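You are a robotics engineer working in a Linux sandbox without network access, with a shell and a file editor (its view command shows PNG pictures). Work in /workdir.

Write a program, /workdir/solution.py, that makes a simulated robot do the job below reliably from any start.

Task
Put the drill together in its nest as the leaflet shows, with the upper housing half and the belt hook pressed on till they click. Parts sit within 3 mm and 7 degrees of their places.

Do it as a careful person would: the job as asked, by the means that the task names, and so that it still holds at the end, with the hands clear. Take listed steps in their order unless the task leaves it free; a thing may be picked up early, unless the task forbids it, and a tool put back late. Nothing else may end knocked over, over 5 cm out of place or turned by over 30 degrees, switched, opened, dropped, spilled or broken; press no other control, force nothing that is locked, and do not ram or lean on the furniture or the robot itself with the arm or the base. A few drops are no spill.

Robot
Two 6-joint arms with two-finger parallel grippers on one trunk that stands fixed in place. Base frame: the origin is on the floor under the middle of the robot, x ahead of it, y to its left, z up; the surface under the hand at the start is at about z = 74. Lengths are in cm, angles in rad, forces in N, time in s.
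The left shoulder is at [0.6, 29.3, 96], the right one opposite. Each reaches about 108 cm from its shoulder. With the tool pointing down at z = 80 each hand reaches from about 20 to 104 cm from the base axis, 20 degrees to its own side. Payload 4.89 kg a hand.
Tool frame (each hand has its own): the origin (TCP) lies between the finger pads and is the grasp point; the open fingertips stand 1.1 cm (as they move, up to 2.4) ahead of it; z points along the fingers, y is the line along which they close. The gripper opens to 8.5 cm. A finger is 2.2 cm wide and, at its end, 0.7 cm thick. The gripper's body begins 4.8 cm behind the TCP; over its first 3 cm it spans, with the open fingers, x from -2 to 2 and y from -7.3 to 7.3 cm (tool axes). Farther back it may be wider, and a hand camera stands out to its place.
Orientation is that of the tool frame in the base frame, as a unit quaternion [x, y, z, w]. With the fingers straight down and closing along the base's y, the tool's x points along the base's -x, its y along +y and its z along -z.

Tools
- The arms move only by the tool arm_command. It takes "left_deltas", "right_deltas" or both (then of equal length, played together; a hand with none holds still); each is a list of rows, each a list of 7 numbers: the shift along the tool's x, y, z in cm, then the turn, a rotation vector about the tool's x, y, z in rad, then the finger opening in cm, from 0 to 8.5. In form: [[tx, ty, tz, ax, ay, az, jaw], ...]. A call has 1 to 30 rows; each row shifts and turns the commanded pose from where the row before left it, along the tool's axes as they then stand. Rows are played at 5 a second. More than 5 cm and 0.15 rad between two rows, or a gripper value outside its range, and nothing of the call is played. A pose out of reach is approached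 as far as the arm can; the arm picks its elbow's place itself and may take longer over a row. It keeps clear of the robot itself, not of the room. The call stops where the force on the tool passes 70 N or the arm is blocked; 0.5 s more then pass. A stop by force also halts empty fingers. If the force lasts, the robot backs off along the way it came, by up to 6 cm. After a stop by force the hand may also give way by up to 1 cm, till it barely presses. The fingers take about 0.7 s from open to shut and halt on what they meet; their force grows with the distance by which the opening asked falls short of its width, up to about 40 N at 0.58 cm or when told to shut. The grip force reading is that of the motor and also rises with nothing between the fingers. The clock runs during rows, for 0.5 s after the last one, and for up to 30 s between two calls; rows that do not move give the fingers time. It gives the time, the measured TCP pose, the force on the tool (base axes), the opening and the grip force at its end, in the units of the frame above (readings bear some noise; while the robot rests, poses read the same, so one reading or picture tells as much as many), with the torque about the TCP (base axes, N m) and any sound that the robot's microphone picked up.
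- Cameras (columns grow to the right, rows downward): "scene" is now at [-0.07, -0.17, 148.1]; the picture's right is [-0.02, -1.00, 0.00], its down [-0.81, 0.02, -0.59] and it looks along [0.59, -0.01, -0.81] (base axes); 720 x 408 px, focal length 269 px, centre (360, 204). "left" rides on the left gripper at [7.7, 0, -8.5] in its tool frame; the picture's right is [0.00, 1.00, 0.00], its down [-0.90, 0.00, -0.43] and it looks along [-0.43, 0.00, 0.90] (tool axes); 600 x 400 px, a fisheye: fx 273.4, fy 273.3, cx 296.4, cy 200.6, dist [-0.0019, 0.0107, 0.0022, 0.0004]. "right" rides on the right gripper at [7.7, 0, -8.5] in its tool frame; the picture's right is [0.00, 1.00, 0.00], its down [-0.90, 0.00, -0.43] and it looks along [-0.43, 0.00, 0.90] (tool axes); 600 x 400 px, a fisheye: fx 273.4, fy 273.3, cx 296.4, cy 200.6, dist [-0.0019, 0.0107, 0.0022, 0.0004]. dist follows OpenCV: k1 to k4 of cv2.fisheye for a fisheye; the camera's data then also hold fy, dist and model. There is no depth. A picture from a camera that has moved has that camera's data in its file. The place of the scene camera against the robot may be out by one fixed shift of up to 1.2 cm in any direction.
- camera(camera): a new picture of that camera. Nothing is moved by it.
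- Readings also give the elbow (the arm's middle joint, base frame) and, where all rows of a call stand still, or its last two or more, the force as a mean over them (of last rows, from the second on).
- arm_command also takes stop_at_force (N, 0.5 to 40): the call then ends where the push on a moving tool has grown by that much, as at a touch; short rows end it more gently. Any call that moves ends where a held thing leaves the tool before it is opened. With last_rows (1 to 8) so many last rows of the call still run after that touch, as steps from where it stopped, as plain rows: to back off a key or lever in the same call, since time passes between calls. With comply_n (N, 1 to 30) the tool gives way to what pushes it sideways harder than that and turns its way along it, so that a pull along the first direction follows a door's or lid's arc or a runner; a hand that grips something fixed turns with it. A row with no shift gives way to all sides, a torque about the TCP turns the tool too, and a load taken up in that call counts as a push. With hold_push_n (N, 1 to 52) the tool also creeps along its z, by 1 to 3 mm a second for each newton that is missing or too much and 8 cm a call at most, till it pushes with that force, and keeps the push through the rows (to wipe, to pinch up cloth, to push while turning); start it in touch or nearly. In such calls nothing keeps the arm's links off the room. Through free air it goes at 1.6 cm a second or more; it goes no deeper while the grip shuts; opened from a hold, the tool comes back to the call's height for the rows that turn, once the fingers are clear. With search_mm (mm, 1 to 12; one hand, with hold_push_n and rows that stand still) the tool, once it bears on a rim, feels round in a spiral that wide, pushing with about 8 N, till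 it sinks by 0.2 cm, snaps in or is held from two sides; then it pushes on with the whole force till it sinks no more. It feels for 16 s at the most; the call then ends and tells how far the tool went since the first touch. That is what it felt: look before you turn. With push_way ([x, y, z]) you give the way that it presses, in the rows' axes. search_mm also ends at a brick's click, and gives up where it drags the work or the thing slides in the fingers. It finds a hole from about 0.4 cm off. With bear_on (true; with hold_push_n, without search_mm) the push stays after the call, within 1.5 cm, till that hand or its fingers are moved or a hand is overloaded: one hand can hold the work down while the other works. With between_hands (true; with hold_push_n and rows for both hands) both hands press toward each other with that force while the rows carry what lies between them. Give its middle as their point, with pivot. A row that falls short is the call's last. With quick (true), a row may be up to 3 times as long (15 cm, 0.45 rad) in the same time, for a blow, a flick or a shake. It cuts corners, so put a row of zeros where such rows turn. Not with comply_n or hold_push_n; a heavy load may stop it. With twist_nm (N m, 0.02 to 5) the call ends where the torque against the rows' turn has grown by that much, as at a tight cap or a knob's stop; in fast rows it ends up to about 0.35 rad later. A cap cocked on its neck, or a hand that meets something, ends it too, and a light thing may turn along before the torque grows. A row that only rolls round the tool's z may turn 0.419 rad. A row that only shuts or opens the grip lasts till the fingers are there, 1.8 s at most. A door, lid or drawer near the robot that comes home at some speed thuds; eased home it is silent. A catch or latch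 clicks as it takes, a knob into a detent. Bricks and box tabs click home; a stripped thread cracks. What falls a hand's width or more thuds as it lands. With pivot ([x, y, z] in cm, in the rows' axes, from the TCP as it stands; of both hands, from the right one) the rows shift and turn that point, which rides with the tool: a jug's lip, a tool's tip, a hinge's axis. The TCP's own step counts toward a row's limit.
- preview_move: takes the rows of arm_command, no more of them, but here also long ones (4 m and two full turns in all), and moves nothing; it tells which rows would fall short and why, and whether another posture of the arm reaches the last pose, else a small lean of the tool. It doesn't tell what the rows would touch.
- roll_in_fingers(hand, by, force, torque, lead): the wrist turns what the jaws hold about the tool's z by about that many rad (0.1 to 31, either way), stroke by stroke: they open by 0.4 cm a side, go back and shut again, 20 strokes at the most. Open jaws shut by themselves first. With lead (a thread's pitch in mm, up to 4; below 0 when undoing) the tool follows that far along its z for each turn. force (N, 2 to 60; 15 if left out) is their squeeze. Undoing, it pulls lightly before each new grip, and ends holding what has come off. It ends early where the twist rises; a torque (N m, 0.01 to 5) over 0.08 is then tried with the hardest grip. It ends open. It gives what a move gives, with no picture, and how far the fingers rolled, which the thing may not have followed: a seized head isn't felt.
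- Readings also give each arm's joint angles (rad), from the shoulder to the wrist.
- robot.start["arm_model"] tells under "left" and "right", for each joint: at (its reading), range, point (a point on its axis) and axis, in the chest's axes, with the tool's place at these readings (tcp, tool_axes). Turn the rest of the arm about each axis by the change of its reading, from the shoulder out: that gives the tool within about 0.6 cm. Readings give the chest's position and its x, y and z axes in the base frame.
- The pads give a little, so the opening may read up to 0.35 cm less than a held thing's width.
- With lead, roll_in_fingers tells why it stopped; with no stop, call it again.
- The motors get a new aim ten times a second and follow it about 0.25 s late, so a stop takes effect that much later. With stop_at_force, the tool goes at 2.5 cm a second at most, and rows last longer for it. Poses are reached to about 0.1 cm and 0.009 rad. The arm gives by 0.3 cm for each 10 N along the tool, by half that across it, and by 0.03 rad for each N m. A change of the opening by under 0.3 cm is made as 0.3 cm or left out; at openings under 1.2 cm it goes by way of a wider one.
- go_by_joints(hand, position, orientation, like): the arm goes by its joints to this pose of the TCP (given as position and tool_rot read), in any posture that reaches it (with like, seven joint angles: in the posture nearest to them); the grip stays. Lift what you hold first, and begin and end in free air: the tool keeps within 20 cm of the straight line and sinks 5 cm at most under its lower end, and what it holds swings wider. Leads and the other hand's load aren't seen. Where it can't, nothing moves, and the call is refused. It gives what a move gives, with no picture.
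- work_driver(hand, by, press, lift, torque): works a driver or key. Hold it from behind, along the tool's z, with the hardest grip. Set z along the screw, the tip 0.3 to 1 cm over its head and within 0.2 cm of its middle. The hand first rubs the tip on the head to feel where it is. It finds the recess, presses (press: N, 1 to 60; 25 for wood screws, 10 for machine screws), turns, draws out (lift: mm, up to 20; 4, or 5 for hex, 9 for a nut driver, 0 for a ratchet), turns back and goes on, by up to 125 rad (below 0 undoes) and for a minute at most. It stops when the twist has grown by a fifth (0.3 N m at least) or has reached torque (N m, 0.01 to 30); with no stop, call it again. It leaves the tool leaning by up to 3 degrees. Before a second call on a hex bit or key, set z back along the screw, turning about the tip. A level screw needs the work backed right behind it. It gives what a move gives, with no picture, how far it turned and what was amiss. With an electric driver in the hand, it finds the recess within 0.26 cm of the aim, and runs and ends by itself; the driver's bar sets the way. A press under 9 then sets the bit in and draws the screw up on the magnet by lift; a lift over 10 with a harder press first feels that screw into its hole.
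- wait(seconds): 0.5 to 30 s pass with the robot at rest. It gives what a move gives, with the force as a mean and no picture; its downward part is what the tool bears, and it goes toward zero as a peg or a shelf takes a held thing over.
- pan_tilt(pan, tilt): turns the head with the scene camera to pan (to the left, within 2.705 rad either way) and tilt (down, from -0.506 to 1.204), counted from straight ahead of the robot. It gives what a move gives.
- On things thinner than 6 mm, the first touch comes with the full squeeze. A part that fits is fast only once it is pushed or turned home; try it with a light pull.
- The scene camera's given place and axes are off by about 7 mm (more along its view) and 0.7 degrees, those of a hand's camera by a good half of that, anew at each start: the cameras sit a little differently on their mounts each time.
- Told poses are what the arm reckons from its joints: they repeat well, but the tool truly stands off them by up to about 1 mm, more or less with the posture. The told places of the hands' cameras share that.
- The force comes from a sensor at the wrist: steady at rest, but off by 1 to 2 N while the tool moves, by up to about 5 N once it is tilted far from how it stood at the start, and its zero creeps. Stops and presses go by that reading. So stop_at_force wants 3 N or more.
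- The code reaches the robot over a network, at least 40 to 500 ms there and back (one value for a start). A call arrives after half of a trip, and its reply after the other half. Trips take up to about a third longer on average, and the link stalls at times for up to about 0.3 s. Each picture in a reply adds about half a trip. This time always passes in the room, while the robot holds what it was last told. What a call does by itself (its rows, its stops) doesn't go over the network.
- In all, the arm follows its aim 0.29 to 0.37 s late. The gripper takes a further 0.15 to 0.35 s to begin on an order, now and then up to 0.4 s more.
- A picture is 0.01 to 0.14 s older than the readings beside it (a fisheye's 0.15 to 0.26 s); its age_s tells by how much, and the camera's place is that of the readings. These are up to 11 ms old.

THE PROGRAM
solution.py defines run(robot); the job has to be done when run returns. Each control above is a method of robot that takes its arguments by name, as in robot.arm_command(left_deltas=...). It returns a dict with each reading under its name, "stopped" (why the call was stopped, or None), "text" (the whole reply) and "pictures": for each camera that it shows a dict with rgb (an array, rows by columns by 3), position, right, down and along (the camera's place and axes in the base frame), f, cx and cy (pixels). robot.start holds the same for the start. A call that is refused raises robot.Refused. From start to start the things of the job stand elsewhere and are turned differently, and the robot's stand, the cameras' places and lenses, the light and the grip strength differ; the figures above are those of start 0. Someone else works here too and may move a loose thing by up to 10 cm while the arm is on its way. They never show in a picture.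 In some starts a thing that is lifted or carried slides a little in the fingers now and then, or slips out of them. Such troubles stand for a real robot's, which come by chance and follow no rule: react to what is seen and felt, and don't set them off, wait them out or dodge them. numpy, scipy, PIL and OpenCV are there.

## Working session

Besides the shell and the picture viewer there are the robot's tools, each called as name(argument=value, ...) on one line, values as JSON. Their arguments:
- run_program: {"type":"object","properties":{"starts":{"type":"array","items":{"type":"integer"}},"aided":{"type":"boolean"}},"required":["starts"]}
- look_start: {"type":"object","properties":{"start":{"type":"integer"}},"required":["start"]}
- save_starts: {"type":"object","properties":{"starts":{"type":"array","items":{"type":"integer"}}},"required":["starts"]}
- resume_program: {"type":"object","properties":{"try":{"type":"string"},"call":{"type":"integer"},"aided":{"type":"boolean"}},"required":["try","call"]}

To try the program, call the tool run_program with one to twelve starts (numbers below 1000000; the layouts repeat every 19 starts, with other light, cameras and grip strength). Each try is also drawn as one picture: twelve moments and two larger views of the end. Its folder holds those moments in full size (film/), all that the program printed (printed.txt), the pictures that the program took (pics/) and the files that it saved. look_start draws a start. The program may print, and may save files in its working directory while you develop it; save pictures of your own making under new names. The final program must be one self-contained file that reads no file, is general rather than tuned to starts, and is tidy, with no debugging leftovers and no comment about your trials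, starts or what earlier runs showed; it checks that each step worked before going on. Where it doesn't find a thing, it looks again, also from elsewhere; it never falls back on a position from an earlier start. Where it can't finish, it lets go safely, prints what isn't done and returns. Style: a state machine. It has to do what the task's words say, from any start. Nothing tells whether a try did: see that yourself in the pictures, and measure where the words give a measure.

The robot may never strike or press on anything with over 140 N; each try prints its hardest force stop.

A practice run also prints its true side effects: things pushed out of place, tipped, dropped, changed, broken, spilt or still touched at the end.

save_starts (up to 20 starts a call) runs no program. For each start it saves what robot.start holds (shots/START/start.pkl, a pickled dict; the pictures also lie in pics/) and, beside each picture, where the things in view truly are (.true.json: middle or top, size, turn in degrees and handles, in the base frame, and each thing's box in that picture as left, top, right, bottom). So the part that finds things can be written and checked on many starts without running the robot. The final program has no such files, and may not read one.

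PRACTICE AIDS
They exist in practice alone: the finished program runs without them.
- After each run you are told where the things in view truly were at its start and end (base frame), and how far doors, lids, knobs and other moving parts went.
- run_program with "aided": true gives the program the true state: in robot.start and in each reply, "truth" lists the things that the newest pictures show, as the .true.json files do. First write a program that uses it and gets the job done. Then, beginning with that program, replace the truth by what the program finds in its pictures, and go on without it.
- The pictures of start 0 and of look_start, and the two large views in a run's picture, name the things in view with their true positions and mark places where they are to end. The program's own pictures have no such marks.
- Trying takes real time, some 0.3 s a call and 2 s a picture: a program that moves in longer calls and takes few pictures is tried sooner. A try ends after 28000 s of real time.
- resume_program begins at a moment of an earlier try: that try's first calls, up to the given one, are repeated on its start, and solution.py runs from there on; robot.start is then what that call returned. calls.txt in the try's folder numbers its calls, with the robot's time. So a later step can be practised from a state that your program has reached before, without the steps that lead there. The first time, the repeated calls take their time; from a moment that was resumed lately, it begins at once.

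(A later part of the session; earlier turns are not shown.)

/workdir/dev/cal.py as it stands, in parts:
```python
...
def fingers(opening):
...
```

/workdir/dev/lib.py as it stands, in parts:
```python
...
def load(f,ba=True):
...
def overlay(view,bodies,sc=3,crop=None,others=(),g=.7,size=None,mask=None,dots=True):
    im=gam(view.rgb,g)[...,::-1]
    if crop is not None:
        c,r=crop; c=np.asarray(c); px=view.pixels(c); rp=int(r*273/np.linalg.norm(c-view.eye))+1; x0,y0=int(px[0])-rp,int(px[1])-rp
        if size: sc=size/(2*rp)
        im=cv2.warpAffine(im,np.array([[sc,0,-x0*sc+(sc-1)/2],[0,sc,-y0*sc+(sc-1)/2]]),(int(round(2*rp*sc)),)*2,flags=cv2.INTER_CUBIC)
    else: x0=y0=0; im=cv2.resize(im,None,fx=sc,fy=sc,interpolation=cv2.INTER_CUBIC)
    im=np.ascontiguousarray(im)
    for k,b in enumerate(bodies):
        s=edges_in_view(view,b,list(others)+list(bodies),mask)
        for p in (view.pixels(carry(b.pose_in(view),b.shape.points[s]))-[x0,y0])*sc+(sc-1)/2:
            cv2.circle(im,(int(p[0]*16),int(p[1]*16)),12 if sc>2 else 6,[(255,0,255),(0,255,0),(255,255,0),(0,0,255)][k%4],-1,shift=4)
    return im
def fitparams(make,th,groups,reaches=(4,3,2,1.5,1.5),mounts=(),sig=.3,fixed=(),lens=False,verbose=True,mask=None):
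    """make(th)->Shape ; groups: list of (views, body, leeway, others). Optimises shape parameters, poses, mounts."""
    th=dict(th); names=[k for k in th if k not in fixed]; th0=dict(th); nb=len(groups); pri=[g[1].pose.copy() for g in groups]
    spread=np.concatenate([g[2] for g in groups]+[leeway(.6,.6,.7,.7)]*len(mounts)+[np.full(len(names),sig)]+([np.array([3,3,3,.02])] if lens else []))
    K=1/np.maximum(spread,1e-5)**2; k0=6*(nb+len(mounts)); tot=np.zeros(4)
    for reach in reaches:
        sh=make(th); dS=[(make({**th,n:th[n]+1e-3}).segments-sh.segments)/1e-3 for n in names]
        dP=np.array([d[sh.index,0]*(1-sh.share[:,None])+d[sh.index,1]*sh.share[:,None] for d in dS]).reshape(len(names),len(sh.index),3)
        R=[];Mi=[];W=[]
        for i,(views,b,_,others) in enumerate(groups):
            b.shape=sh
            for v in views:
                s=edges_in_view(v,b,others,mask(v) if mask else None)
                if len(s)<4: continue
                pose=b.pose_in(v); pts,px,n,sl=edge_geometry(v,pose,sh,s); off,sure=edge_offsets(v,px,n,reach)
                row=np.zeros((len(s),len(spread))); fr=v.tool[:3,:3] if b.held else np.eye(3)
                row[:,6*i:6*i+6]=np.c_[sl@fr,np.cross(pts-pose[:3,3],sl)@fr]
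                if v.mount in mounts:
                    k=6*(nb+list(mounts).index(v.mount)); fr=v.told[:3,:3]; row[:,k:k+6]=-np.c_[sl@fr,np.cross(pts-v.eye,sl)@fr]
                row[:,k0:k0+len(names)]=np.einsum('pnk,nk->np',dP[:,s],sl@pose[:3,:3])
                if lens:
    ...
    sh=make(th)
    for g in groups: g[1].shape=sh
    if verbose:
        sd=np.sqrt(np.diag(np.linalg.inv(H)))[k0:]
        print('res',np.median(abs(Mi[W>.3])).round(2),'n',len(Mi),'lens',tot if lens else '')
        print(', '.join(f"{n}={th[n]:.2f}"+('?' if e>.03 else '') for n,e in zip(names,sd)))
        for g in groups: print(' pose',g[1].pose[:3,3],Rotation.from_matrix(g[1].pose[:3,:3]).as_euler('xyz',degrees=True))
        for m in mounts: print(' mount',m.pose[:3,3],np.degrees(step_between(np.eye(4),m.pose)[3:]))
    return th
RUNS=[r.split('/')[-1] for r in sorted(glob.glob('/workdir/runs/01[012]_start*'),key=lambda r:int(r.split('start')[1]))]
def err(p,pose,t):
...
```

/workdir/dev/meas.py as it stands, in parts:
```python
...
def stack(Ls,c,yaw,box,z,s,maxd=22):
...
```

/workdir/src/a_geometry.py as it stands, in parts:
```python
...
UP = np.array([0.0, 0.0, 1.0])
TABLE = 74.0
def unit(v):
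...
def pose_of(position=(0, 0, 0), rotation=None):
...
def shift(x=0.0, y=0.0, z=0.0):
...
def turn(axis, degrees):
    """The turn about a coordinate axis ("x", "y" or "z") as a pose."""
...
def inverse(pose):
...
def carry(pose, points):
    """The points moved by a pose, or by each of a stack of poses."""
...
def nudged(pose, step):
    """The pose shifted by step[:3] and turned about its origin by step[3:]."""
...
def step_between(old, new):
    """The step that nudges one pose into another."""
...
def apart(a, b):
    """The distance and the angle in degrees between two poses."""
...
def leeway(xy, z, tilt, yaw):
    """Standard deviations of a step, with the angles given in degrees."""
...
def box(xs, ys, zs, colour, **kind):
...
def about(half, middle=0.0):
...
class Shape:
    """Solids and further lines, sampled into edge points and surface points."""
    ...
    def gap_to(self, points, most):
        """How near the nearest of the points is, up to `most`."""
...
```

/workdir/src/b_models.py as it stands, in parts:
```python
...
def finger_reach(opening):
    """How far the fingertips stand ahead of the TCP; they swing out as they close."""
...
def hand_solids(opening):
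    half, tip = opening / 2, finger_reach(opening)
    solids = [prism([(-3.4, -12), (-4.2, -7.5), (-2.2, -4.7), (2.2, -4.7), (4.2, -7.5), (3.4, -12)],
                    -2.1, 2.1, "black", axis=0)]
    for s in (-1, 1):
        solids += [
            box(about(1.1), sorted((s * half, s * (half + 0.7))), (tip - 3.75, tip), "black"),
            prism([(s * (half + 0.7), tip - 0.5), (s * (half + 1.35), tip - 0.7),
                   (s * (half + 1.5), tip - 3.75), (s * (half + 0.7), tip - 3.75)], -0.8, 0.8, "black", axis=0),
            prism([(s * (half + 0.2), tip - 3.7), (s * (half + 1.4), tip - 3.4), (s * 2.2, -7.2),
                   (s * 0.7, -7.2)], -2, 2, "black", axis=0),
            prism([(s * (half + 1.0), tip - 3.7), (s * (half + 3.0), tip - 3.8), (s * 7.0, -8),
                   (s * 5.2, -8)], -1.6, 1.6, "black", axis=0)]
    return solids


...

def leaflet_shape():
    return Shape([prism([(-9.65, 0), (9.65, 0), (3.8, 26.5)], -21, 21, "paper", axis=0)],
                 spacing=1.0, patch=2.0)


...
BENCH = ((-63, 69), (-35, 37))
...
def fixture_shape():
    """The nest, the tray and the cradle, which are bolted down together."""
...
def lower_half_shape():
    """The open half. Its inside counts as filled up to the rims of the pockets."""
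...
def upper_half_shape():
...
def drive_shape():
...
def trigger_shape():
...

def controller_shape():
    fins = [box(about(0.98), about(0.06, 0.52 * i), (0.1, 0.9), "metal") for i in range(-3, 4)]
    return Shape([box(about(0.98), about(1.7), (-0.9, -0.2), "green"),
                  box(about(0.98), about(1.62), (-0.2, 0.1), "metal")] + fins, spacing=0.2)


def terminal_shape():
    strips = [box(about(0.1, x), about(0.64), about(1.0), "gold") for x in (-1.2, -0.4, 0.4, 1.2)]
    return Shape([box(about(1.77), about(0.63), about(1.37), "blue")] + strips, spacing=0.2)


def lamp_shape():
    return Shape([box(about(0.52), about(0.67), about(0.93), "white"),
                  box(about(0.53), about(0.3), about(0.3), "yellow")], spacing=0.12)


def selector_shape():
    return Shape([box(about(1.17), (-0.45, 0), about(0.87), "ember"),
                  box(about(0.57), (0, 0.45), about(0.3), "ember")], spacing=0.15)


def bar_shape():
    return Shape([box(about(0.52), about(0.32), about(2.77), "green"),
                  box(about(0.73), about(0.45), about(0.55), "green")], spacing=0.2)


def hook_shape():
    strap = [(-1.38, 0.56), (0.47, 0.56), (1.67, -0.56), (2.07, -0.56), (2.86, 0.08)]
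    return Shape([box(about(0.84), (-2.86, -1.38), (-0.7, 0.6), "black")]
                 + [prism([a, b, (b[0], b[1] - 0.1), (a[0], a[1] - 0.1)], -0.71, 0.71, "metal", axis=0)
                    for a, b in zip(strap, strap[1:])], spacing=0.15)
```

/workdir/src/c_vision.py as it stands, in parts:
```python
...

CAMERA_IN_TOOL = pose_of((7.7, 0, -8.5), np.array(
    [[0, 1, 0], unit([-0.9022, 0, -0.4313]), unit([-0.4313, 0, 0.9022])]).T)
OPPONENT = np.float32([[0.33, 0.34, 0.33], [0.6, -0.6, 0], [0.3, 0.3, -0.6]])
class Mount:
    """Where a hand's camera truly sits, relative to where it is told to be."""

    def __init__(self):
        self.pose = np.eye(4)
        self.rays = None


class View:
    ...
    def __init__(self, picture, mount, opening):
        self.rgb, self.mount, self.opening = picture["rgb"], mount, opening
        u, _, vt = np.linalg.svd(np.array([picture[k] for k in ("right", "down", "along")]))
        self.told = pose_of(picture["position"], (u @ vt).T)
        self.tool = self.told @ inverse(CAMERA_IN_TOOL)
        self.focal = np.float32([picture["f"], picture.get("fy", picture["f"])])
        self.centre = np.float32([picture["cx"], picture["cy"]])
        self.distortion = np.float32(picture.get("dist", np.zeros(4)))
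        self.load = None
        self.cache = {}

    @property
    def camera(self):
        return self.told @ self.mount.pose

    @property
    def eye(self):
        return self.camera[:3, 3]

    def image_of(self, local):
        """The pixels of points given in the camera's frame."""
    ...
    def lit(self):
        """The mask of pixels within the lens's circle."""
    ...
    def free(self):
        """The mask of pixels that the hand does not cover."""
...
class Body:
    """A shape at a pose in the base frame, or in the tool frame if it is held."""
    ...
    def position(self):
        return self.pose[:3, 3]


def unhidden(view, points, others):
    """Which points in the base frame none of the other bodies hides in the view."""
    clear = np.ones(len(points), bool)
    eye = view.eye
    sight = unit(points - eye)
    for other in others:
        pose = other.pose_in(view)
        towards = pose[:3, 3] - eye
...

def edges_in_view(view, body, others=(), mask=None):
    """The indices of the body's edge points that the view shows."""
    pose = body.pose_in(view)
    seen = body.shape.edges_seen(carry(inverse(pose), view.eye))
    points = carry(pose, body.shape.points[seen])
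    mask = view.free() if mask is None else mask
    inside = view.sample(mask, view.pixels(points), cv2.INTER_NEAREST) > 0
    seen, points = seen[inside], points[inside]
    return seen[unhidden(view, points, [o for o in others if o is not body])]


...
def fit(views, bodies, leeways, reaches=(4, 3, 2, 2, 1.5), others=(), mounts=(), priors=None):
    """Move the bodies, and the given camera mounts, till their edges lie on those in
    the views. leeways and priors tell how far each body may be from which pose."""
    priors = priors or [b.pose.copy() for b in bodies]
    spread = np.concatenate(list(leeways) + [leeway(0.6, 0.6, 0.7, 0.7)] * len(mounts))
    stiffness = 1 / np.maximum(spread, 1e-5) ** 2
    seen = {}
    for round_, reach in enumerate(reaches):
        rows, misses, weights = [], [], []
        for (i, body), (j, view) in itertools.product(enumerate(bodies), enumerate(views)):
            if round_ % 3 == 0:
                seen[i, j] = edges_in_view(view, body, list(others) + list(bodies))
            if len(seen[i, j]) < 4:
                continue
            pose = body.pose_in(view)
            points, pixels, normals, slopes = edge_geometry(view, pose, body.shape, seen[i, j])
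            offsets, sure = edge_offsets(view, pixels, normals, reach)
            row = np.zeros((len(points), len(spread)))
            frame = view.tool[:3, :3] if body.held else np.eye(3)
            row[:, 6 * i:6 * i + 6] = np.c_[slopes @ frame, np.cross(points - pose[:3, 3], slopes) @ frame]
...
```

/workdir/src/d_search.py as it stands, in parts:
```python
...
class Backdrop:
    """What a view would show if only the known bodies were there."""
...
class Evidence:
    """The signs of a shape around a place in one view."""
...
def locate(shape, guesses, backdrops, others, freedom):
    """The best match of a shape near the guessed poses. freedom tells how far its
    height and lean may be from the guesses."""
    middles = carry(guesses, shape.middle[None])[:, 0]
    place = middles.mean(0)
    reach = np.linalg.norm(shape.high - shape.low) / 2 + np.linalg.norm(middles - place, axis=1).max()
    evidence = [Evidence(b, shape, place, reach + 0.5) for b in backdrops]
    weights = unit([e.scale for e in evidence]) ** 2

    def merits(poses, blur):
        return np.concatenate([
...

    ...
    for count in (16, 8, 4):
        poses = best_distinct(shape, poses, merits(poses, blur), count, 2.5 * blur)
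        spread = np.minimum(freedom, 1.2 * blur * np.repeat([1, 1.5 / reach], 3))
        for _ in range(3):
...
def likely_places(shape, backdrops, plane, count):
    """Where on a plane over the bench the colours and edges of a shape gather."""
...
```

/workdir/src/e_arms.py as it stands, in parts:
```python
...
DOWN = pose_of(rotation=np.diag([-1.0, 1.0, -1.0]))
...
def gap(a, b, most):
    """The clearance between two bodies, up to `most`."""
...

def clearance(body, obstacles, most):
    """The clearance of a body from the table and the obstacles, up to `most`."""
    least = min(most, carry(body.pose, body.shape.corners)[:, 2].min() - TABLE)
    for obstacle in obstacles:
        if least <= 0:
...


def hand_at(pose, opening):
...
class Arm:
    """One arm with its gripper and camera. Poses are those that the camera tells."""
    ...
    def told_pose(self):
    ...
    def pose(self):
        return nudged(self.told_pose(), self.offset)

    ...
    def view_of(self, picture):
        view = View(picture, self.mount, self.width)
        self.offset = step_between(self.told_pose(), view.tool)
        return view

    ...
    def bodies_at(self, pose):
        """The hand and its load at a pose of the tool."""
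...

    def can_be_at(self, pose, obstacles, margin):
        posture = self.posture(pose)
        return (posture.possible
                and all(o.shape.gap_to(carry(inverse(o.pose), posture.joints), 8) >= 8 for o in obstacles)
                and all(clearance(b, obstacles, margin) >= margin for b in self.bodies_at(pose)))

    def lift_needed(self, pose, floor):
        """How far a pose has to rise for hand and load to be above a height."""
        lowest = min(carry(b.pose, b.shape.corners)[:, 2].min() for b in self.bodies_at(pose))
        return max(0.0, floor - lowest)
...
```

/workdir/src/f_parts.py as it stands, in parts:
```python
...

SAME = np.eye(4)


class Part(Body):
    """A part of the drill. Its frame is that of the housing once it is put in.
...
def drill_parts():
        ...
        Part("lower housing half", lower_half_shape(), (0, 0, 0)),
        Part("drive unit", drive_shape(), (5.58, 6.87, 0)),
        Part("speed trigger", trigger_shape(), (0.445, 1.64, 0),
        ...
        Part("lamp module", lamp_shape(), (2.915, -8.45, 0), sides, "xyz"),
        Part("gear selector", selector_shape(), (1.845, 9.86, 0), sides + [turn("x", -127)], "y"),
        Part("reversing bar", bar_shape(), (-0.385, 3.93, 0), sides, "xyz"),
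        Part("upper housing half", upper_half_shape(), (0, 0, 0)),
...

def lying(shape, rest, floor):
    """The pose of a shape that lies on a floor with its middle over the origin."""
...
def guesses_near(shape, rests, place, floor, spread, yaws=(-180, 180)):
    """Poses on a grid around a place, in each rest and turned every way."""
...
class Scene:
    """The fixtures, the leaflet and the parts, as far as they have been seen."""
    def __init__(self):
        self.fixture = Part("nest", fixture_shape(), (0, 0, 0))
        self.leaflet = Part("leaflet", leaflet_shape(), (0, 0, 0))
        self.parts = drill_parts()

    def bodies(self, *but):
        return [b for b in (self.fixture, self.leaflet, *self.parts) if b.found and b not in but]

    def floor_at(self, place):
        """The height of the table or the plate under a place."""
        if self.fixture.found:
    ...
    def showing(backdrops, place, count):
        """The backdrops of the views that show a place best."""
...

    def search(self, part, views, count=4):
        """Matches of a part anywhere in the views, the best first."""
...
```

```bash
cd /workdir; python - <<'E'
s=open('src/b_models.py').read()
a=s.index("def controller_shape"); b=s.index("def hook_shape")
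s=s[:a]+'''def controller_shape():
    fins = [box(about(1.0), about(0.09, 0.517 * i), (0.08, 0.88), "metal") for i in range(-3, 4)]
    return Shape([box(about(1.0), about(1.7), (-0.87, -0.06), "green"),
                  box(about(1.0), about(1.68), (-0.06, 0.08), "metal")] + fins, spacing=0.2)


def terminal_shape():
    strips = [box(about(0.12, x), about(0.63), about(1.02), "gold") for x in (-1.2, -0.4, 0.4, 1.2)]
    return Shape([box(about(1.76), about(0.62), about(1.37), "blue")] + strips, spacing=0.2)


def lamp_shape():
    return Shape([box(about(0.53), about(0.675), about(0.92), "white"),
                  box(about(0.54), about(0.31), about(0.31), "yellow")], spacing=0.12)


def selector_shape():
    return Shape([box(about(1.175), (-0.45, 0), about(0.85), "ember"),
                  box(about(0.56), (0, 0.45), about(0.28), "ember")], spacing=0.15)


def bar_shape():
    return Shape([box(about(0.49), about(0.29), about(2.74), "green"),
                  box(about(0.71), about(0.43), about(0.55), "green")], spacing=0.2)


'''+s[b:]
s=s.replace('''def leaflet_shape''','''def pads_shape(opening):
    """The fingers with the edges of their pads, which the camera always has in sight."""
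    solids = hand_solids(opening)
    for i, solid in enumerate(solids):
        solid.shown = i in (1, 5)
    return Shape([s for s in solids if s.corners[:, 0].max() > 1], spacing=0.15, patch=3)


def leaflet_shape''')
s=s.replace("sorted((s * half, s * (half + 0.7))), (tip - 3.75, tip)","sorted((s * half, s * (half + 0.66))), (tip - 3.74, tip)")
open('src/b_models.py','w').write(s)
s=open('src/c_vision.py').read()
s=s.replace('''def edges_in_view(view, body, others=(), mask=None):''','''def edges_in_view(view, body, others=()):''')
s=s.replace('''    mask = view.free() if mask is None else mask
''','''    mask = view.lit() if body.name == "fingers" else view.free()
''')
s=s.replace('''            if round_ % 3 == 0:
''','''            if round_ % 3 == 0:
''')
open('src/c_vision.py','w').write(s)
s=open('dev/lib.py').read()
s=s.replace("list(others)+list(bodies),mask)","list(others)+list(bodies))").replace("others,mask(v) if mask else None)","others)")
open('dev/lib.py','w').write(s)
s=open('src/d_search.py').read()
s=s.replace('''    reach = np.linalg.norm(shape.high - shape.low) / 2 + np.linalg.norm(middles - place, axis=1).max()
    evidence = [Evidence(b, shape, place, reach + 0.5) for b in backdrops]''','''    radius = np.linalg.norm(shape.high - shape.low) / 2
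    reach = radius + np.linalg.norm(middles - place, axis=1).max() + 0.5
    evidence = [Evidence(b, shape, place, reach) for b in backdrops]''').replace("1.5 / reach]","1.2 / radius]")
open('src/d_search.py','w').write(s)
s=open('src/f_parts.py').read()
s=s.replace('''sides + [turn("x", -127)], "y")''','''
             sides + [turn("x", -90), turn("x", -127)], "y")''').replace("(1.845, 9.86, 0), \n","(1.845, 9.86, 0),\n").replace("(5.58, 6.87, 0)","(5.58, 6.87, 0)")
a=s.index("    def search(self")
s=s[:a]+'''    def match_at(self, part, place, spread, backdrops):
        """The best match of a part that lies about a place. Lying flat counts as
        likelier than leaning on something."""
        shape, others = part.shape, self.bodies(part)
        guesses = guesses_near(shape, part.rests, place, self.floor_at(place), spread)
        leaning = locate(shape, guesses, backdrops, others, leeway(9, 0.5, 10, 90))
        if shape.radius > 5:
            return leaning
        place = carry(leaning.pose, shape.middle)
        guesses = guesses_near(shape, part.rests, place, self.floor_at(place), 0.5)
        flat = locate(shape, guesses, backdrops, others, leeway(9, 0.04, 0.3, 90))
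        return flat if flat.merit > leaning.merit - 0.1 * abs(leaning.merit) else leaning

    def search(self, part, views, count):
        """Matches of a part anywhere in the views, the best first."""
        backdrops = [Backdrop(view, self.bodies(part)) for view in views]
        size = part.shape.high - part.shape.low
        plane = shift(z=min(size.min() / 2, 2) + 0.6) @ self.fixture.pose
        matches = [self.match_at(part, place, 0.4 + 0.17 * size.max(), best)
                   for place in likely_places(part.shape, backdrops, plane, count)
                   if (best := self.showing(backdrops, place, 3))]
        return sorted(matches, key=lambda match: -match.merit)

    def find_fixture(self, views):
        guesses = guesses_near(self.fixture.shape, [SAME], (68, -10), TABLE, 42)
        return locate(self.fixture.shape, guesses, [Backdrop(view, []) for view in views], [],
                      leeway(9, 0.3, 0.3, 90))

    def find_leaflet(self, views):
        """The leaflet stands behind the nest and faces it."""
        guesses = guesses_near(self.leaflet.shape, [SAME], (0, 29), 0, 24, (-40, 40))
        backdrops = [Backdrop(view, [self.fixture]) for view in views]
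        return locate(self.leaflet.shape, self.fixture.pose @ guesses, backdrops, [self.fixture],
                      leeway(9, 0.1, 0.1, 90))
'''
open('src/f_parts.py','w').write(s)
E
cat > dev/tfix.py <<'E'
from lib import *
import time
S=Scene(); PAD=Body(pads_shape(8.5),np.eye(4),True,'fingers')
for r in RUNS[int(sys.argv[1])::2]:
    t0=time.time(); V=load(r); T=V[-1].truth; b=T['reversing bar']['centre']; F0=shift(b[0]+8,b[1]+41.48,74)@turn('z',-90)
    vs=[v for v in V if v.tag=='start']; M=[v.mount for v in vs]; m0=[m.pose for m in M]
    for m in M: m.pose=np.eye(4)
    m=S.find_fixture(vs); S.fixture.pose=m.pose; S.fixture.found=True
    s=f"{r.split('start')[1]:2} F {np.round(apart(m.pose,F0),1)} q={m.quality:.2f} "
    fit(vs,[S.fixture,PAD],[leeway(2,.05,.05,2),np.zeros(6)],(12,12,10,8,6,4,3,2,2),mounts=M)
    s+=f"-> {np.round(apart(S.fixture.pose,F0),1)} "
    m=S.find_leaflet(vs); t=T['leaflet']; s+=f"Lf {np.round(apart(m.pose,shift(*t['centre'][:2],74)@turn('z',t['yaw'])),1)} q={m.quality:.2f} "
    for h,mo,old in zip(('left','right'),M,m0):
        u=[v for v in V if v.l['hand']==h and v.tag in('start','survey')]; F=Body(S.fixture.shape,S.fixture.pose)
        fit(u,[F,PAD],[leeway(1,.3,.1,1),np.zeros(6)],(10,8,6,4,3,2,2,1.5,1.5),mounts=[mo]); s+=f"| {(mo.pose-old)[:3,3].round(2)} z{old[2,3]:.1f} Fz{F.position[2]-74:.2f} "
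    print(s,round(time.time()-t0),flush=True)
E
export OMP_NUM_THREADS=1 OPENBLAS_NUM_THREADS=1; (python dev/tfix.py 0 > v/c0.txt 2>&1 &  python dev/tfix.py 1 > v/c1.txt 2>&1; wait); cat v/c0.txt v/c1.txt
```

```text
0  F [0.5 0.5] q=0.76 -> [0.4 0.6] Lf [0.3 1. ] q=1.14 | [-0.36 -0.3  -0.32] z0.4 Fz0.16 | [-0.04  0.06  0.01] z-0.0 Fz0.13  6
2  F [0.5 1.3] q=0.62 -> [0.7 1.2] Lf [0.6 1.3] q=0.97 | [-0.11  0.09  0.03] z-0.5 Fz-0.05 | [-0.05 -0.02  0.12] z0.5 Fz0.20  4
4  F [0.5 0.1] q=0.62 -> [0.4 0.1] Lf [1.7 0.7] q=0.95 | [-0.05  0.09  0.03] z-0.3 Fz-0.17 | [-0.05  0.    0.04] z0.0 Fz0.08  3
6  F [0.4 0.3] q=0.64 -> [0.1 0.3] Lf [0.2 0.3] q=1.08 | [-0.03  0.06  0.05] z-0.5 Fz-0.09 | [-0.01  0.03  0.05] z0.2 Fz-0.01  3
8  F [0.4 0.2] q=0.84 -> [0.1 0.2] Lf [0.3 0.5] q=1.06 | [0.01 0.02 0.06] z0.0 Fz-0.05 | [-0.01 -0.02  0.09] z0.3 Fz-0.04  3
10 F [0.2 0.7] q=0.65 -> [0.6 0.5] Lf [0.7 0.4] q=1.17 | [ 0.12 -0.36 -0.2 ] z0.6 Fz0.27 | [-0.01  0.03  0.05] z0.1 Fz0.01  3
12 F [1.7 0.2] q=0.70 -> [1.4 0.3] Lf [1.  0.2] q=1.08 | [-0.38 -0.16 -0.39] z1.0 Fz0.32 | [ 0.15 -0.09 -0.2 ] z1.1 Fz0.24  3
14 F [1.  0.3] q=0.70 -> [0.6 0.5] Lf [0.4 0.7] q=0.92 | [0.01 0.09 0.09] z-0.9 Fz-0.15 | [ 0.31 -0.23 -0.33] z0.8 Fz0.28  4
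16 F [0.1 0.9] q=0.65 -> [0.1 0.5] Lf [0.4 0.9] q=1.16 | [-0.01  0.04  0.08] z-0.1 Fz-0.14 | [-0.05  0.04  0.06] z0.1 Fz0.05  3
18 F [0.5 0.8] q=0.72 -> [0.4 0.8] Lf [0.3 0.8] q=0.96 | [-0.07  0.03  0.1 ] z0.0 Fz-0.10 | [-0.72  0.1   0.1 ] z0.4 Fz0.15  3
1  F [0.3 0.6] q=0.75 -> [0.3 0.6] Lf [0.5 1.3] q=1.14 | [-0.04  0.08  0.05] z0.0 Fz-0.11 | [-0.03  0.04  0.01] z-0.3 Fz0.04  6
3  F [0.4 0.1] q=0.72 -> [0.4 0.4] Lf [0.5 0.3] q=1.23 | [-0.04  0.04  0.14] z0.4 Fz-0.18 | [-0.04  0.05 -0.01] z-0.2 Fz0.04  3
5  F [0.6 0.5] q=0.57 -> [0.2 0.4] Lf [0.4 0.3] q=1.20 | [-0.03  0.06  0.04] z-0.4 Fz-0.15 | [-0.04  0.03  0.  ] z0.1 Fz0.05  4
7  F [1.3 0.4] q=0.60 -> [1.1 0.5] Lf [0.9 0.5] q=1.04 | [-0.02  0.08  0.01] z-0.2 Fz-0.02 | [ 0.34 -0.26 -0.34] z1.1 Fz0.28  4
9  F [0.4 0.3] q=0.76 -> [0.2 0.1] Lf [0.1 0.2] q=1.01 | [-0.02  0.    0.1 ] z0.5 Fz-0.07 | [ 0.    0.02 -0.03] z-0.1 Fz0.01  3
11 F [0.4 0.3] q=0.69 -> [0.1 0.3] Lf [0.2 0.5] q=1.02 | [-0.02  0.05  0.01] z-0.5 Fz-0.06 | [-0.04  0.05  0.01] z0.1 Fz0.05  3
13 F [0.4 1.4] q=0.62 -> [0.6 1.2] Lf [0.7 1.2] q=1.09 | [-0.05  0.12  0.06] z-0.2 Fz-0.09 | [-0.05  0.03  0.03] z0.5 Fz0.21  3
15 F [0.5 0.4] q=0.70 -> [0.4 0.3] Lf [0.4 0.5] q=1.02 | [0.01 0.08 0.08] z0.2 Fz-0.04 | [-0.04  0.06  0.02] z0.1 Fz0.05  3
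17 F [0.7 0.3] q=0.74 -> [0.6 0.4] Lf [0.7 0.9] q=0.91 | [0.01 0.02 0.08] z-0.0 Fz-0.08 | [0.03 0.01 0.01] z0.3 Fz0.03  3
```

```bash
cd /workdir; cat > dev/t4.py <<'E'
from lib import *
FX=fixture_shape()
src=open('/workdir/dev/lib.py').read(); src=src[src.index('def fitparams'):src.index('RUNS=')].replace("    return th\n","    return tot,np.median(abs(Mi[W>.3]))\n").replace("dP=np.array(","dP=np.array(")
exec(src)
for k in (12,7,14,2,13,6,8):
    V=load(RUNS[k])
    for h in ('left','right'):
        u=[v for v in V if v.l['hand']==h]; mo=u[0].mount; old=mo.pose.copy(); F=Body(FX,u[0].F); s=f'{k:2} {h:5} z={old[2,3]:5.2f} '
        for lens in (False,True):
            tot,res=fitparams(lambda t:FX,{},[(u,F,leeway(1,.3,.1,1),[])],(3,2,2,1.5,1.5,1.5),mounts=[mo],lens=lens,verbose=False)
            P=Body(pads_shape(8.5),np.eye(4),True,'fingers'); fit(u[:6],[P],[leeway(.3,.3,.01,.01)],(6,4,3,2,2,1.5))
            s+=f'| m{mo.pose[:3,3].round(2)} Fz{F.position[2]-74:5.2f} res{res:.2f} pads{P.position.round(2)} '+(str(tot.round(3)) if lens else '')
        print(s)
E
python dev/t4.py
```

```text
12 left  z= 1.03 | m[0.11 0.23 0.87] Fz 0.27 res0.33 pads[ 0.03  0.03 -0.38] | m[0.1  0.28 0.76] Fz 0.41 res0.33 pads[ 0.04  0.03 -0.51] [-0.437 -0.112  0.136 -0.001]
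12 right z= 1.10 | m[-0.22  0.38  0.97] Fz 0.23 res0.37 pads[ 0.03  0.02 -0.18] | m[-0.23  0.42  0.83] Fz 0.35 res0.37 pads[ 0.04  0.02 -0.31] [-0.041 -0.493  0.344 -0.   ]
 7 left  z=-0.17 | m[ 0.45 -0.38 -0.19] Fz 0.04 res0.32 pads[ 0.06  0.02 -0.02] | m[ 0.44 -0.38 -0.21] Fz 0.05 res0.31 pads[ 0.06  0.01 -0.04] [-0.952 -0.226  0.48  -0.002]
 7 right z= 1.12 | m[-0.11 -0.07  0.89] Fz 0.40 res0.36 pads[-0.01  0.01 -0.34] | m[-0.13  0.02  0.68] Fz 0.59 res0.36 pads[ 0.    0.   -0.55] [-0.869  0.388  0.24   0.   ]
14 left  z=-0.92 | m[-0.08  0.29 -0.78] Fz-0.26 res0.32 pads[0.1  0.03 0.1 ] | m[-0.08  0.23 -0.67] Fz-0.39 res0.32 pads[0.1  0.02 0.22] [-0.536 -0.547  0.274 -0.001]
14 right z= 0.78 | m[-0.25  0.11  0.67] Fz 0.20 res0.30 pads[ 0.03  0.02 -0.2 ] | m[-0.25  0.14  0.55] Fz 0.29 res0.30 pads[ 0.04  0.02 -0.31] [-0.237 -0.382  0.403 -0.001]
 2 left  z=-0.47 | m[ 0.17 -0.06 -0.39] Fz-0.14 res0.33 pads[0.06 0.06 0.07] | m[ 0.14 -0.09 -0.29] Fz-0.20 res0.32 pads[0.06 0.04 0.15] [ 0.241  0.146 -0.337 -0.001]
 2 right z= 0.53 | m[ 0.28 -0.18  0.36] Fz 0.29 res0.34 pads[ 0.04  0.   -0.3 ] | m[ 0.26 -0.13  0.17] Fz 0.42 res0.32 pads[ 0.06 -0.01 -0.47] [-1.087 -0.652  0.77  -0.001]
13 left  z=-0.19 | m[-0.1   0.3  -0.15] Fz-0.07 res0.31 pads[0.1  0.03 0.01] | m[-0.1   0.28 -0.12] Fz-0.10 res0.31 pads[0.09 0.03 0.05] [ 0.627 -0.178  0.338 -0.002]
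13 right z= 0.46 | m[ 0.06 -0.15  0.36] Fz 0.18 res0.33 pads[ 0.03  0.01 -0.14] | m[ 0.05 -0.12  0.28] Fz 0.26 res0.33 pads[ 0.03  0.   -0.23] [-0.867 -0.12  -0.086  0.   ]
 6 left  z=-0.45 | m[ 0.37  0.   -0.38] Fz-0.12 res0.31 pads[0.07 0.06 0.05] | m[ 0.39 -0.06 -0.41] Fz-0.20 res0.30 pads[0.11 0.07 0.08] [ 1.74   0.282  1.178 -0.003]
 6 right z= 0.25 | m[ 0.06 -0.15  0.19] Fz 0.10 res0.35 pads[ 0.04  0.   -0.11] | m[ 0.05 -0.14  0.13] Fz 0.13 res0.35 pads[ 0.04 -0.   -0.15] [-0.957 -0.266  0.474 -0.001]
 8 left  z= 0.03 | m[0.15 0.26 0.03] Fz-0.00 res0.33 pads[ 0.05  0.   -0.04] | m[ 0.18  0.26 -0.04] Fz-0.01 res0.31 pads[ 0.07  0.01 -0.06] [-0.261  0.365  1.053 -0.002]
 8 right z= 0.35 | m[0.08 0.29 0.27] Fz 0.14 res0.30 pads[ 0.03 -0.01 -0.17] | m[0.06 0.31 0.19] Fz 0.20 res0.30 pads[ 0.03 -0.01 -0.25] [-1.069 -0.107  0.236 -0.   ]
```

```bash
cd /workdir
python - <<'E'
s=open('src/c_vision.py').read()
s=s.replace('''    """Where a hand's camera truly sits, relative to where it is told to be."""

    def __init__(self):
        self.pose = np.eye(4)
''','''    """Where a hand's camera truly sits, relative to where it is told to be, and the
    small shift that makes this arm's readings agree with the other's."""

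    def __init__(self):
        self.pose = np.eye(4)
        self.bias = np.zeros(3)
''')
s=s.replace('''        self.told = pose_of(picture["position"], (u @ vt).T)
        self.tool = self.told @ inverse(CAMERA_IN_TOOL)
''','''        self.reading = pose_of(picture["position"], (u @ vt).T)
''')
s=s.replace('''        self.load = None
        self.cache = {}

''','''        self.cache = {}

    @property
    def told(self):
        return shift(*self.mount.bias) @ self.reading

    @property
    def tool(self):
        return self.told @ TOOL_IN_CAMERA

''')
s=s.replace('''CAMERA_IN_TOOL = pose_of((7.7, 0, -8.5), np.array(
    [[0, 1, 0], unit([-0.9022, 0, -0.4313]), unit([-0.4313, 0, 0.9022])]).T)''','''TOOL_IN_CAMERA = inverse(pose_of((7.7, 0, -8.5), np.array(
    [[0, 1, 0], unit([-0.9022, 0, -0.4313]), unit([-0.4313, 0, 0.9022])]).T))''')
open('src/c_vision.py','w').write(s)
s=open('src/e_arms.py').read()
s=s.replace('''        return nudged(self.told_pose(), self.offset)''','''        return shift(*self.mount.bias) @ nudged(self.told_pose(), self.offset)''')
s=s.replace('''step_between(self.told_pose(), view.tool)''','''step_between(self.told_pose(), view.reading @ TOOL_IN_CAMERA)''')
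s=s.replace('''    least = min(most, carry(body.pose, body.shape.corners)[:, 2].min() - TABLE)
''','''    least = min(most, body.lowest() - TABLE)
''').replace("min(carry(b.pose, b.shape.corners)[:, 2].min() for b in self.bodies_at(pose))","min(body.lowest() for body in self.bodies_at(pose))")
open('src/e_arms.py','w').write(s)
s=open('src/c_vision.py').read()
s=s.replace('''        return self.pose[:3, 3]

''','''        return self.pose[:3, 3]

    @property
    def middle(self):
        return carry(self.pose, self.shape.middle)

    def lowest(self):
        return carry(self.pose, self.shape.corners)[:, 2].min()

''')
open('src/c_vision.py','w').write(s)

s=open('src/f_parts.py').read()
a=s.index("class Part(Body)"); b=s.index("def lying(")
s=s[:a]+'''class Handle:
    """A box within a part, by whose opposite faces it can be taken. axes names the
    directions in which the fingers may close, and final those that do for putting it in."""

    def __init__(self, xs, ys, zs, axes, final="", yaw=0.0):
        self.pose = shift(*np.mean([xs, ys, zs], axis=1)) @ turn("z", yaw)
        self.half = np.ptp([xs, ys, zs], axis=1) / 2
        self.axes, self.final = axes, final


class Part(Body):
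    """A part of the drill. Its axes are those of the housing once it is put in.
    goal: its place in the housing; travel: how far it goes down into that place;
    rests: other ways in which it can lie; twins: half turns that leave it the same."""

    def __init__(self, name, shape, goal=(0, 0, 0), travel=0.0, handles=(), rests=(), twins=""):
        super().__init__(shape, SAME, name=name)
        self.goal, self.travel, self.handles = shift(*goal), travel, handles
        self.rests = [SAME, *rests]
        self.twins = [SAME, *(turn(axis, 180) for axis in twins)]
        self.found = self.seated = False

    @property
    def small(self):
        return self.shape.radius < 5

    def lies_at(self, pose):
        """Take a measured pose. The drive unit is round, so its roll is left out."""
        if self.name == "drive unit":
            across = unit(np.cross(UP, pose[:3, 0]))
            pose = pose_of(pose[:3, 3], np.c_[pose[:3, 0], across, np.cross(pose[:3, 0], across)])
        self.pose, self.found = pose, True


def drill_parts():
    """The parts in the order of the leaflet."""
    sides = [turn("x", 90), turn("y", 90)]
    grip = about(2.03, -1.45), about(0.9, -1.6)
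    return [
        Part("lower housing half", lower_half_shape(), (0, 0, 0), 4.0,
             [Handle(*grip, (-0.9, 0), "x", "x", yaw=-13)]),
        Part("drive unit", drive_shape(), (5.58, 6.87, 0), 2.6,
             [Handle((1.3, 3.3), about(2.45), about(0.9), "y", "y"),
              Handle((-2.9, -0.9), about(2.25), about(0.9), "y")]),
        Part("speed trigger", trigger_shape(), (0.445, 1.64, 0), 1.0,
             [Handle((-2.25, -0.22), about(1.32), about(0.93), "yz", "y"),
              Handle((-2.25, 2.2), (-0.66, 1.05), about(0.45), "x")],
             [turn("x", 90), turn("x", -90), turn("x", 180), turn("y", -90)]),
        Part("motor controller", controller_shape(), (-1.635, -2.76, 0), 1.0,
             [Handle(about(1.0), about(1.7), about(0.88), "xyz", "x")], sides + [turn("x", 180)], "z"),
        Part("terminal block", terminal_shape(), (-0.575, -8.755, 0), 1.4,
             [Handle(about(1.76), about(0.63), about(1.37), "xyz", "y")], sides, "xyz"),
        Part("lamp module", lamp_shape(), (2.915, -8.45, 0), 1.0,
             [Handle(about(0.53), about(0.675), about(0.92), "xyz", "y")], sides, "xyz"),
        Part("gear selector", selector_shape(), (1.845, 9.86, 0), 0.9,
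             [Handle(about(1.175), (-0.45, 0), about(0.85), "xz", "x"),
              Handle(about(0.56), about(0.45), about(0.28), "y")],
             sides + [turn("x", -90), turn("x", -127)], "y"),
        Part("reversing bar", bar_shape(), (-0.385, 3.93, 0), 2.8,
             [Handle(about(0.49), about(0.29), (1.0, 2.74), "xy", "x"),
              Handle(about(0.49), about(0.29), (-2.74, -1.0), "xy", "x")], sides, "xyz"),
        Part("upper housing half", upper_half_shape(), (0, 0, 0), 2.9,
             [Handle(*grip, (0, 0.9), "x", "x", yaw=-13)]),
        Part("belt hook", hook_shape(), (0.105, -6.78, 4.7), 0.6,
             [Handle(about(0.84), (-2.86, -1.38), (-0.7, 0.6), "xz", "x"),
              Handle(about(0.7), about(2.86), about(0.3), "y")],
             [turn("y", 90), turn("y", -90), turn("x", 180)])]


'''+s[b:]
s=s.replace('''Part("nest", fixture_shape(), (0, 0, 0))''','''Part("nest", fixture_shape())''').replace('''leaflet_shape(), (0, 0, 0))''','''leaflet_shape())''')
s=s.replace("if shape.radius > 5:\n            return leaning","if not part.small:\n            return leaning")
s=s.replace('''        self.parts = drill_parts()
''','''        self.parts = drill_parts()
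        self.lower, self.drive, self.upper, self.hook = (self.parts[i] for i in (0, 1, 8, 9))

    def goal_of(self, part):
        housing = self.fixture.pose @ HOUSING_IN_NEST if part is self.lower else self.lower.pose
        return housing @ part.goal
''')
s=s.replace("SAME = np.eye(4)\n","SAME = np.eye(4)\nHOUSING_IN_NEST = shift(-0.85, 0.35, 4.8)\n")
open('src/f_parts.py','w').write(s)
E
cat > src/g_plans.py <<'E'
# ----------------------------------------------------------------------------
# Planning how to take a part and where to put it.
# ----------------------------------------------------------------------------

APPROACH = 2.5      # The last stretch to a part goes along the fingers.
LET_GO = 0.7        # How much wider than a part the fingers open to let it go.


class Grip:
    """A pose of the tool in a part's frame, with the width between the pads."""

    def __init__(self, pose, width, worth, final):
        self.pose, self.width, self.worth, self.final = pose, width, worth, final
        self.tips = carry(pose, [(x, y * (width / 2 + 1), finger_reach(width)) for x in (-1.1, 1.1) for y in (-1, 1)])


@functools.lru_cache(maxsize=None)
def grips_on(part):
    """The grips whose pads cover enough of a handle's faces."""
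    grips = []
    for handle in part.handles:
        for name, sign, pitch in itertools.product(handle.axes, (1, -1), range(0, 360, 15)):
            axis = "xyz".index(name)
            closing, along = sign * np.eye(3)[axis], np.eye(3)[axis - 1]
            turned = pose_of(rotation=np.c_[np.cross(closing, along), closing, along]) @ turn("y", pitch)
            face = (np.indices((11, 11, 11)).reshape(3, -1).T - 5) / 5.5
            x, _, z = (face[face[:, axis] == 0] * handle.half @ turned[:3, :3]).T
            width, area = 2 * handle.half[axis], 4 * handle.half.prod() / handle.half[axis]
            asides = (0, 0.4, -0.4, 0.7, -0.7, 1.0, -1.0) if part.small else (0,)
            for aside, tip in itertools.product(asides, np.arange(z.min(), z.max() + 0.5, 0.12)):
                held = (abs(x - aside) < 1.1) & (z < tip) & (z > tip - 3)
                if area * held.mean() > (0.14 if part.small else 1.2):
                    worth = np.log(min(area * held.mean(), 2.5)) - 0.5 * abs(aside) - 0.05 * abs(tip)
                    pose = handle.pose @ turned @ shift(aside, 0, tip - finger_reach(width))
                    grips.append(Grip(pose, width, worth, name in handle.final))
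    return grips


class Plan:
    """An arm takes a part by a grip and brings it to a target pose."""

    def __init__(self, arm, part, grip, opening, target, final):
        self.arm, self.part, self.grip, self.opening = arm, part, grip, opening
        self.target, self.final = target, final


class Planner:
    """Finds the plans that keep hands and parts clear of everything else."""

    def __init__(self, scene, arms):
        self.scene, self.arms = scene, arms

    @staticmethod
    def fits(arm, tools, opening, obstacles, margin):
        return (all(arm.stands_clear(tool, obstacles) for tool in (tools[0], shift(z=9) @ tools[0]))
                and all(clearance(hand_at(tool, opening), obstacles, margin) >= margin for tool in tools))

    def opening_for(self, arm, pose, grip, obstacles, margin):
        """The opening with which the arm can get at a part, if there is one."""
        tool = pose @ grip.pose
        before = tool @ shift(z=-APPROACH)
        if not self.fits(arm, [tool], grip.width, obstacles, min(margin, 0.12)):
            return None
        lifted = [Body(hand_at(tool, grip.width + extra).shape, shift(z=height) @ place)
                  for extra in (1.6,) for place in (tool, before) for height in (0,)]
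        for extra in (1.6, 0.8):
            way = [tool @ shift(z=-margin), before, *(shift(z=z) @ p for p in (tool, before) for z in (2, 4.5))]
            if self.fits(arm, way, grip.width + extra, obstacles, margin):
                return grip.width + extra
        return None

    def candidates(self, part, pose, target, final):
        """The grips that point downward at both ends of a move, the best first."""
        grips = [g for g in grips_on(part) if g.final or not final]
        poses, tips = np.array([g.pose for g in grips]), np.array([g.tips for g in grips])
        worth = np.array([g.worth for g in grips])
        for place, limit, cost in ((pose, 65, 0.012), (target, 32 if final else 65, 0.05 if final else 0.012)):
            tools = place @ poses
            lean = np.degrees(np.arccos(-tools[:, 2, 2].clip(-1, 1)))
            floor = Body(part.shape, place).lowest() - (0 if place is target else 0.5)
            if final and place is target and part.small:
                floor = max(floor, self.scene.lower.position[2])
            bad = (lean > limit) | (abs(tools[:, 2, 1]) > 0.55) | (carry(place, tips)[..., 2].min(1) < floor + 0.08)
            worth = np.where(bad, -np.inf, worth - cost * lean)
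        return [(worth[i], grips[i]) for i in np.argsort(-worth) if np.isfinite(worth[i])]

    def best(self, part, pose, targets, final, obstacles):
        """The best plan that brings a part from a pose to one of the targets."""
        at_target = [o for o in obstacles if o.seated or o in (self.scene.fixture, self.scene.leaflet)
                     or not final] if False else obstacles
        options = [(worth + arm.ease(pose @ grip.pose) + arm.ease(target @ grip.pose), arm, grip, target)
                   for target in targets for worth, grip in self.candidates(part, pose, target, final)
                   for arm in self.arms]
        options = sorted((o for o in options if np.isfinite(o[0])), key=lambda o: -o[0])
        opening_for = functools.lru_cache(maxsize=None)(
            lambda arm, grip, margin: self.opening_for(arm, pose, grip, obstacles, margin))
        for margin, slack in ((0.4, 0.8), (0.15, 9)):
            for worth, arm, grip, target in options:
                if worth < options[0][0] - slack:
                    break
                way = [shift(z=z) @ target @ grip.pose for z in (0, 1.5, 3.5, 6)]
                if (opening_for(arm, grip, margin)
                        and self.fits(arm, way, grip.width + LET_GO, at_target, 0.07)):
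                    return Plan(arm, part, grip, opening_for(arm, grip, margin), target, final)
        return None

    def direct(self, part, pose, obstacles):
        """A plan that puts a part straight into its place."""
        return self.best(part, pose, [self.scene.goal_of(part) @ twin for twin in part.twins], True, obstacles)
E
python - <<'E'
s=open('/workdir/src/g_plans.py').read()
s=s.replace('''        lifted = [Body(hand_at(tool, grip.width + extra).shape, shift(z=height) @ place)
                  for extra in (1.6,) for place in (tool, before) for height in (0,)]
''','').replace('''        at_target = [o for o in obstacles if o.seated or o in (self.scene.fixture, self.scene.leaflet)
                     or not final] if False else obstacles
''','').replace("at_target","obstacles")
s+='''
    def keep_out(self):
        """The room that the drill and the hands at work on it need."""
        return [Body(ROOM_FOR_DRILL, self.scene.fixture.pose @ HOUSING_IN_NEST)]

    def free_spots(self, part, rest, obstacles):
        """Poses on the bare table with room for the hand all round, the handiest first."""
        frame = self.scene.fixture.pose
        room = 4.5 if part.small else 3.0
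        places = carry(frame, np.stack(np.meshgrid(*(np.arange(a + 9, b - 9, 3.0) for a, b in BENCH), [0]), -1))
        places = [p for p in places.reshape(-1, 3)
                  if all(np.isfinite(arm.ease(shift(*p[:2], TABLE + 2) @ DOWN)) for arm in self.arms)]
        places.sort(key=lambda p: np.linalg.norm(p[:2] - (50, 0)) + 0.4 * np.linalg.norm(p - part.position))
        for place in places:
            poses = [shift(*place[:2]) @ turn("z", yaw) @ lying(part.shape, rest, TABLE) for yaw in range(0, 360, 45)]
            poses = [p for p in poses
                     if all(gap(Body(part.shape, p), o, room) >= room for o in obstacles + self.keep_out())]
            if poses:
                yield poses

    def aside(self, part, obstacles):
        """A plan that lays a part on a free spot, set upright or nearer to it if it can."""
        for rest in rests_towards_upright(part):
            for spots in itertools.islice(self.free_spots(part, rest, obstacles), 0, 12, 4):
                plan = self.best(part, part.pose, spots, False, obstacles)
                if plan:
                    return plan
        return None


def rests_towards_upright(part):
    """The rests that a part can be given in one move, the most upright first."""
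    up = part.pose[2, :3]
    rests = [rest @ twin for rest in part.rests for twin in part.twins]
    if part.name == "drive unit":
        return [turn("y", -2.8)]
    upright = max(part.twins, key=lambda twin: twin[2, :3] @ up)
    near = sorted((r for r in rests if r[2, :3] @ up > -0.25),
                  key=lambda r: -(r[2, :3] @ upright[2, :3] + 0.3 * r[2, :3] @ up))
    return near[:1] + [r for r in near[1:] if r[2, :3] @ up > 0.85][:1]
'''
s=s.replace("LET_GO = 0.7 ","ROOM_FOR_DRILL = Shape([box((-7, 14.5), (4, 10.5), (-5, 5), \"orange\"), box((-5, 5), (-10.5, 4), (-5, 5), \"orange\")],\n                       spacing=1.0, patch=1.0)\nLET_GO = 0.7 ")
open('/workdir/src/g_plans.py','w').write(s)
s=open('/workdir/src/e_arms.py').read()
s=s.replace('''    def can_be_at(self, pose, obstacles, margin):
        posture = self.posture(pose)
        return (posture.possible
                and all(o.shape.gap_to(carry(inverse(o.pose), posture.joints), 8) >= 8 for o in obstacles)
                and all(''','''    def ease(self, pose):
        """0 for a pose that the arm takes at ease, less for one at the end of its reach."""
        posture = self.posture(pose)
        if not posture.possible:
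            return -np.inf
        return -0.02 * max(0, 45 - posture.bend) - 0.001 * abs(posture.roll) - 0.001 * abs(posture.pan)

    def stands_clear(self, pose, obstacles):
        posture = self.posture(pose)
        return posture.possible and all(
            o.shape.gap_to(carry(inverse(o.pose), posture.joints), 8) >= 8 for o in obstacles)

    def can_be_at(self, pose, obstacles, margin):
        return (self.stands_clear(pose, obstacles)
                and all(''')
open('/workdir/src/e_arms.py','w').write(s)
E
cat > dev/tplan.py <<'E'
from lib import *
import time
S=Scene(); O={**pickle.load(open('v/close0.pkl','rb')),**pickle.load(open('v/close1.pkl','rb'))}
R={f'{h}_grip_width':8.5 for h in('left','right')}; A=[Arm(None,h,R) for h in('left','right')]; P=Planner(S,A)
def show(pl):
    a,b=pl.part.pose@pl.grip.pose,pl.target@pl.grip.pose; l=lambda t:round(np.degrees(np.arccos(-t[2,2].clip(-1,1))))
    return f"{pl.arm.name[0]}{'>' if pl.final else '~'}w{pl.grip.width:.1f}+{pl.opening-pl.grip.width:.1f},{l(a)}/{l(b)},{pl.grip.worth:.1f}"
for r in [RUNS[int(i)] for i in sys.argv[1].split(',')]:
    t0=time.time(); V=load(r); T=V[-1].truth; S.fixture.found=S.leaflet.found=True; S.fixture.pose=V[0].F.copy(); S.fixture.pose[2,3]=74
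    t=T['leaflet']; S.leaflet.pose=shift(*t['centre'][:2],74)@turn('z',t['yaw'])
    for p in S.parts: p.lies_at(O[r,p.name][0]); p.seated=False
    s=r.split('start')[1]+': '
    for p in S.parts[1:]:
        if gap(p,P.keep_out()[0],1.5)<1.5:
            pl=P.aside(p,S.bodies(p)); s+=f"[{p.name.split()[-1]} {show(pl) if pl else 'FAIL'}] "
            if pl: p.lies_at(pl.target)
    for p in S.parts:
        s+=p.name.split()[-1][:4]+' '
        for k in range(3):
            pl=P.direct(p,p.pose,S.bodies(p)) or P.aside(p,S.bodies(p))
            if not pl: s+='FAIL '; break
            s+=show(pl)+' '; p.lies_at(pl.target)
            if pl.final: break
        p.pose=S.goal_of(p); p.seated=True
    print(s,round(time.time()-t0),flush=True)
E
export OMP_NUM_THREADS=1 OPENBLAS_NUM_THREADS=1; (timeout 280 python dev/tplan.py 0,2 > v/c0.txt 2>&1 & timeout 280 python dev/tplan.py 1,6 > v/c1.txt 2>&1; wait); cat v/c0.txt v/c1.txt
```

```text
0: [module r~w1.4+0.8,0/0,0.1] half l>w4.1+1.6,0/0,0.5 unit l>w4.9+1.6,5/0,0.9 trig r>w2.6+1.6,1/0,0.5 cont r>w2.0+1.6,6/0,0.3 bloc r>w1.3+1.6,1/0,0.9 modu r>w1.4+1.6,0/0,-0.1 sele r>w2.4+1.6,1/0,-1.9 bar r>w1.0+1.6,2/0,-0.3 half l>w4.1+1.6,0/0,0.3 hook l>w1.7+1.6,1/0,0.5  8
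2: [unit r~w4.9+1.6,3/3,0.9] half l>w4.1+1.6,0/0,0.5 unit l>w4.9+1.6,3/0,0.9 trig l>w2.6+1.6,1/0,0.5 cont r>w2.0+1.6,8/0,0.3 bloc l~w3.5+0.8,28/60,0.6 r>w1.3+1.6,0/0,0.9 modu r~w1.4+1.6,29/60,-0.6 r>w1.4+1.6,0/0,-0.1 sele r>w2.4+1.6,14/15,-1.8 bar r>w1.0+1.6,1/0,-0.3 half FAIL hook l>w1.7+1.6,1/0,0.4  15
1: [trigger r~w2.6+0.8,1/0,0.9] [module l~w1.1+1.6,1/0,0.8] half l>w4.1+1.6,0/0,0.5 unit r>w4.9+1.6,12/15,0.9 trig l>w2.6+1.6,0/0,0.5 cont l>w2.0+1.6,1/0,0.3 bloc r~w3.5+0.8,28/60,-0.2 r>w1.3+1.6,0/0,0.9 modu r>w1.4+1.6,0/0,-0.1 sele r~w2.4+1.6,58/30,-1.7 l>w2.4+1.6,15/15,-1.8 bar r>w1.0+1.6,16/15,-0.2 half FAIL hook r>w1.7+1.6,1/0,0.4  14
6: [trigger r~w2.6+1.6,21/0,0.6] [block r~w3.5+1.6,1/0,0.9] [module r~w1.4+1.6,1/0,0.5] half l>w4.1+1.6,0/0,0.5 unit r>w4.9+1.6,3/0,0.9 trig l>w2.6+1.6,0/0,0.5 cont r>w2.0+1.6,19/0,0.3 bloc l>w1.3+1.6,0/0,0.9 modu r>w1.4+1.6,0/0,-0.1 sele r>w2.4+1.6,2/0,-1.9 bar r>w1.0+1.6,1/0,-0.3 half FAIL hook r>w1.7+0.8,1/0,0.1  12
```

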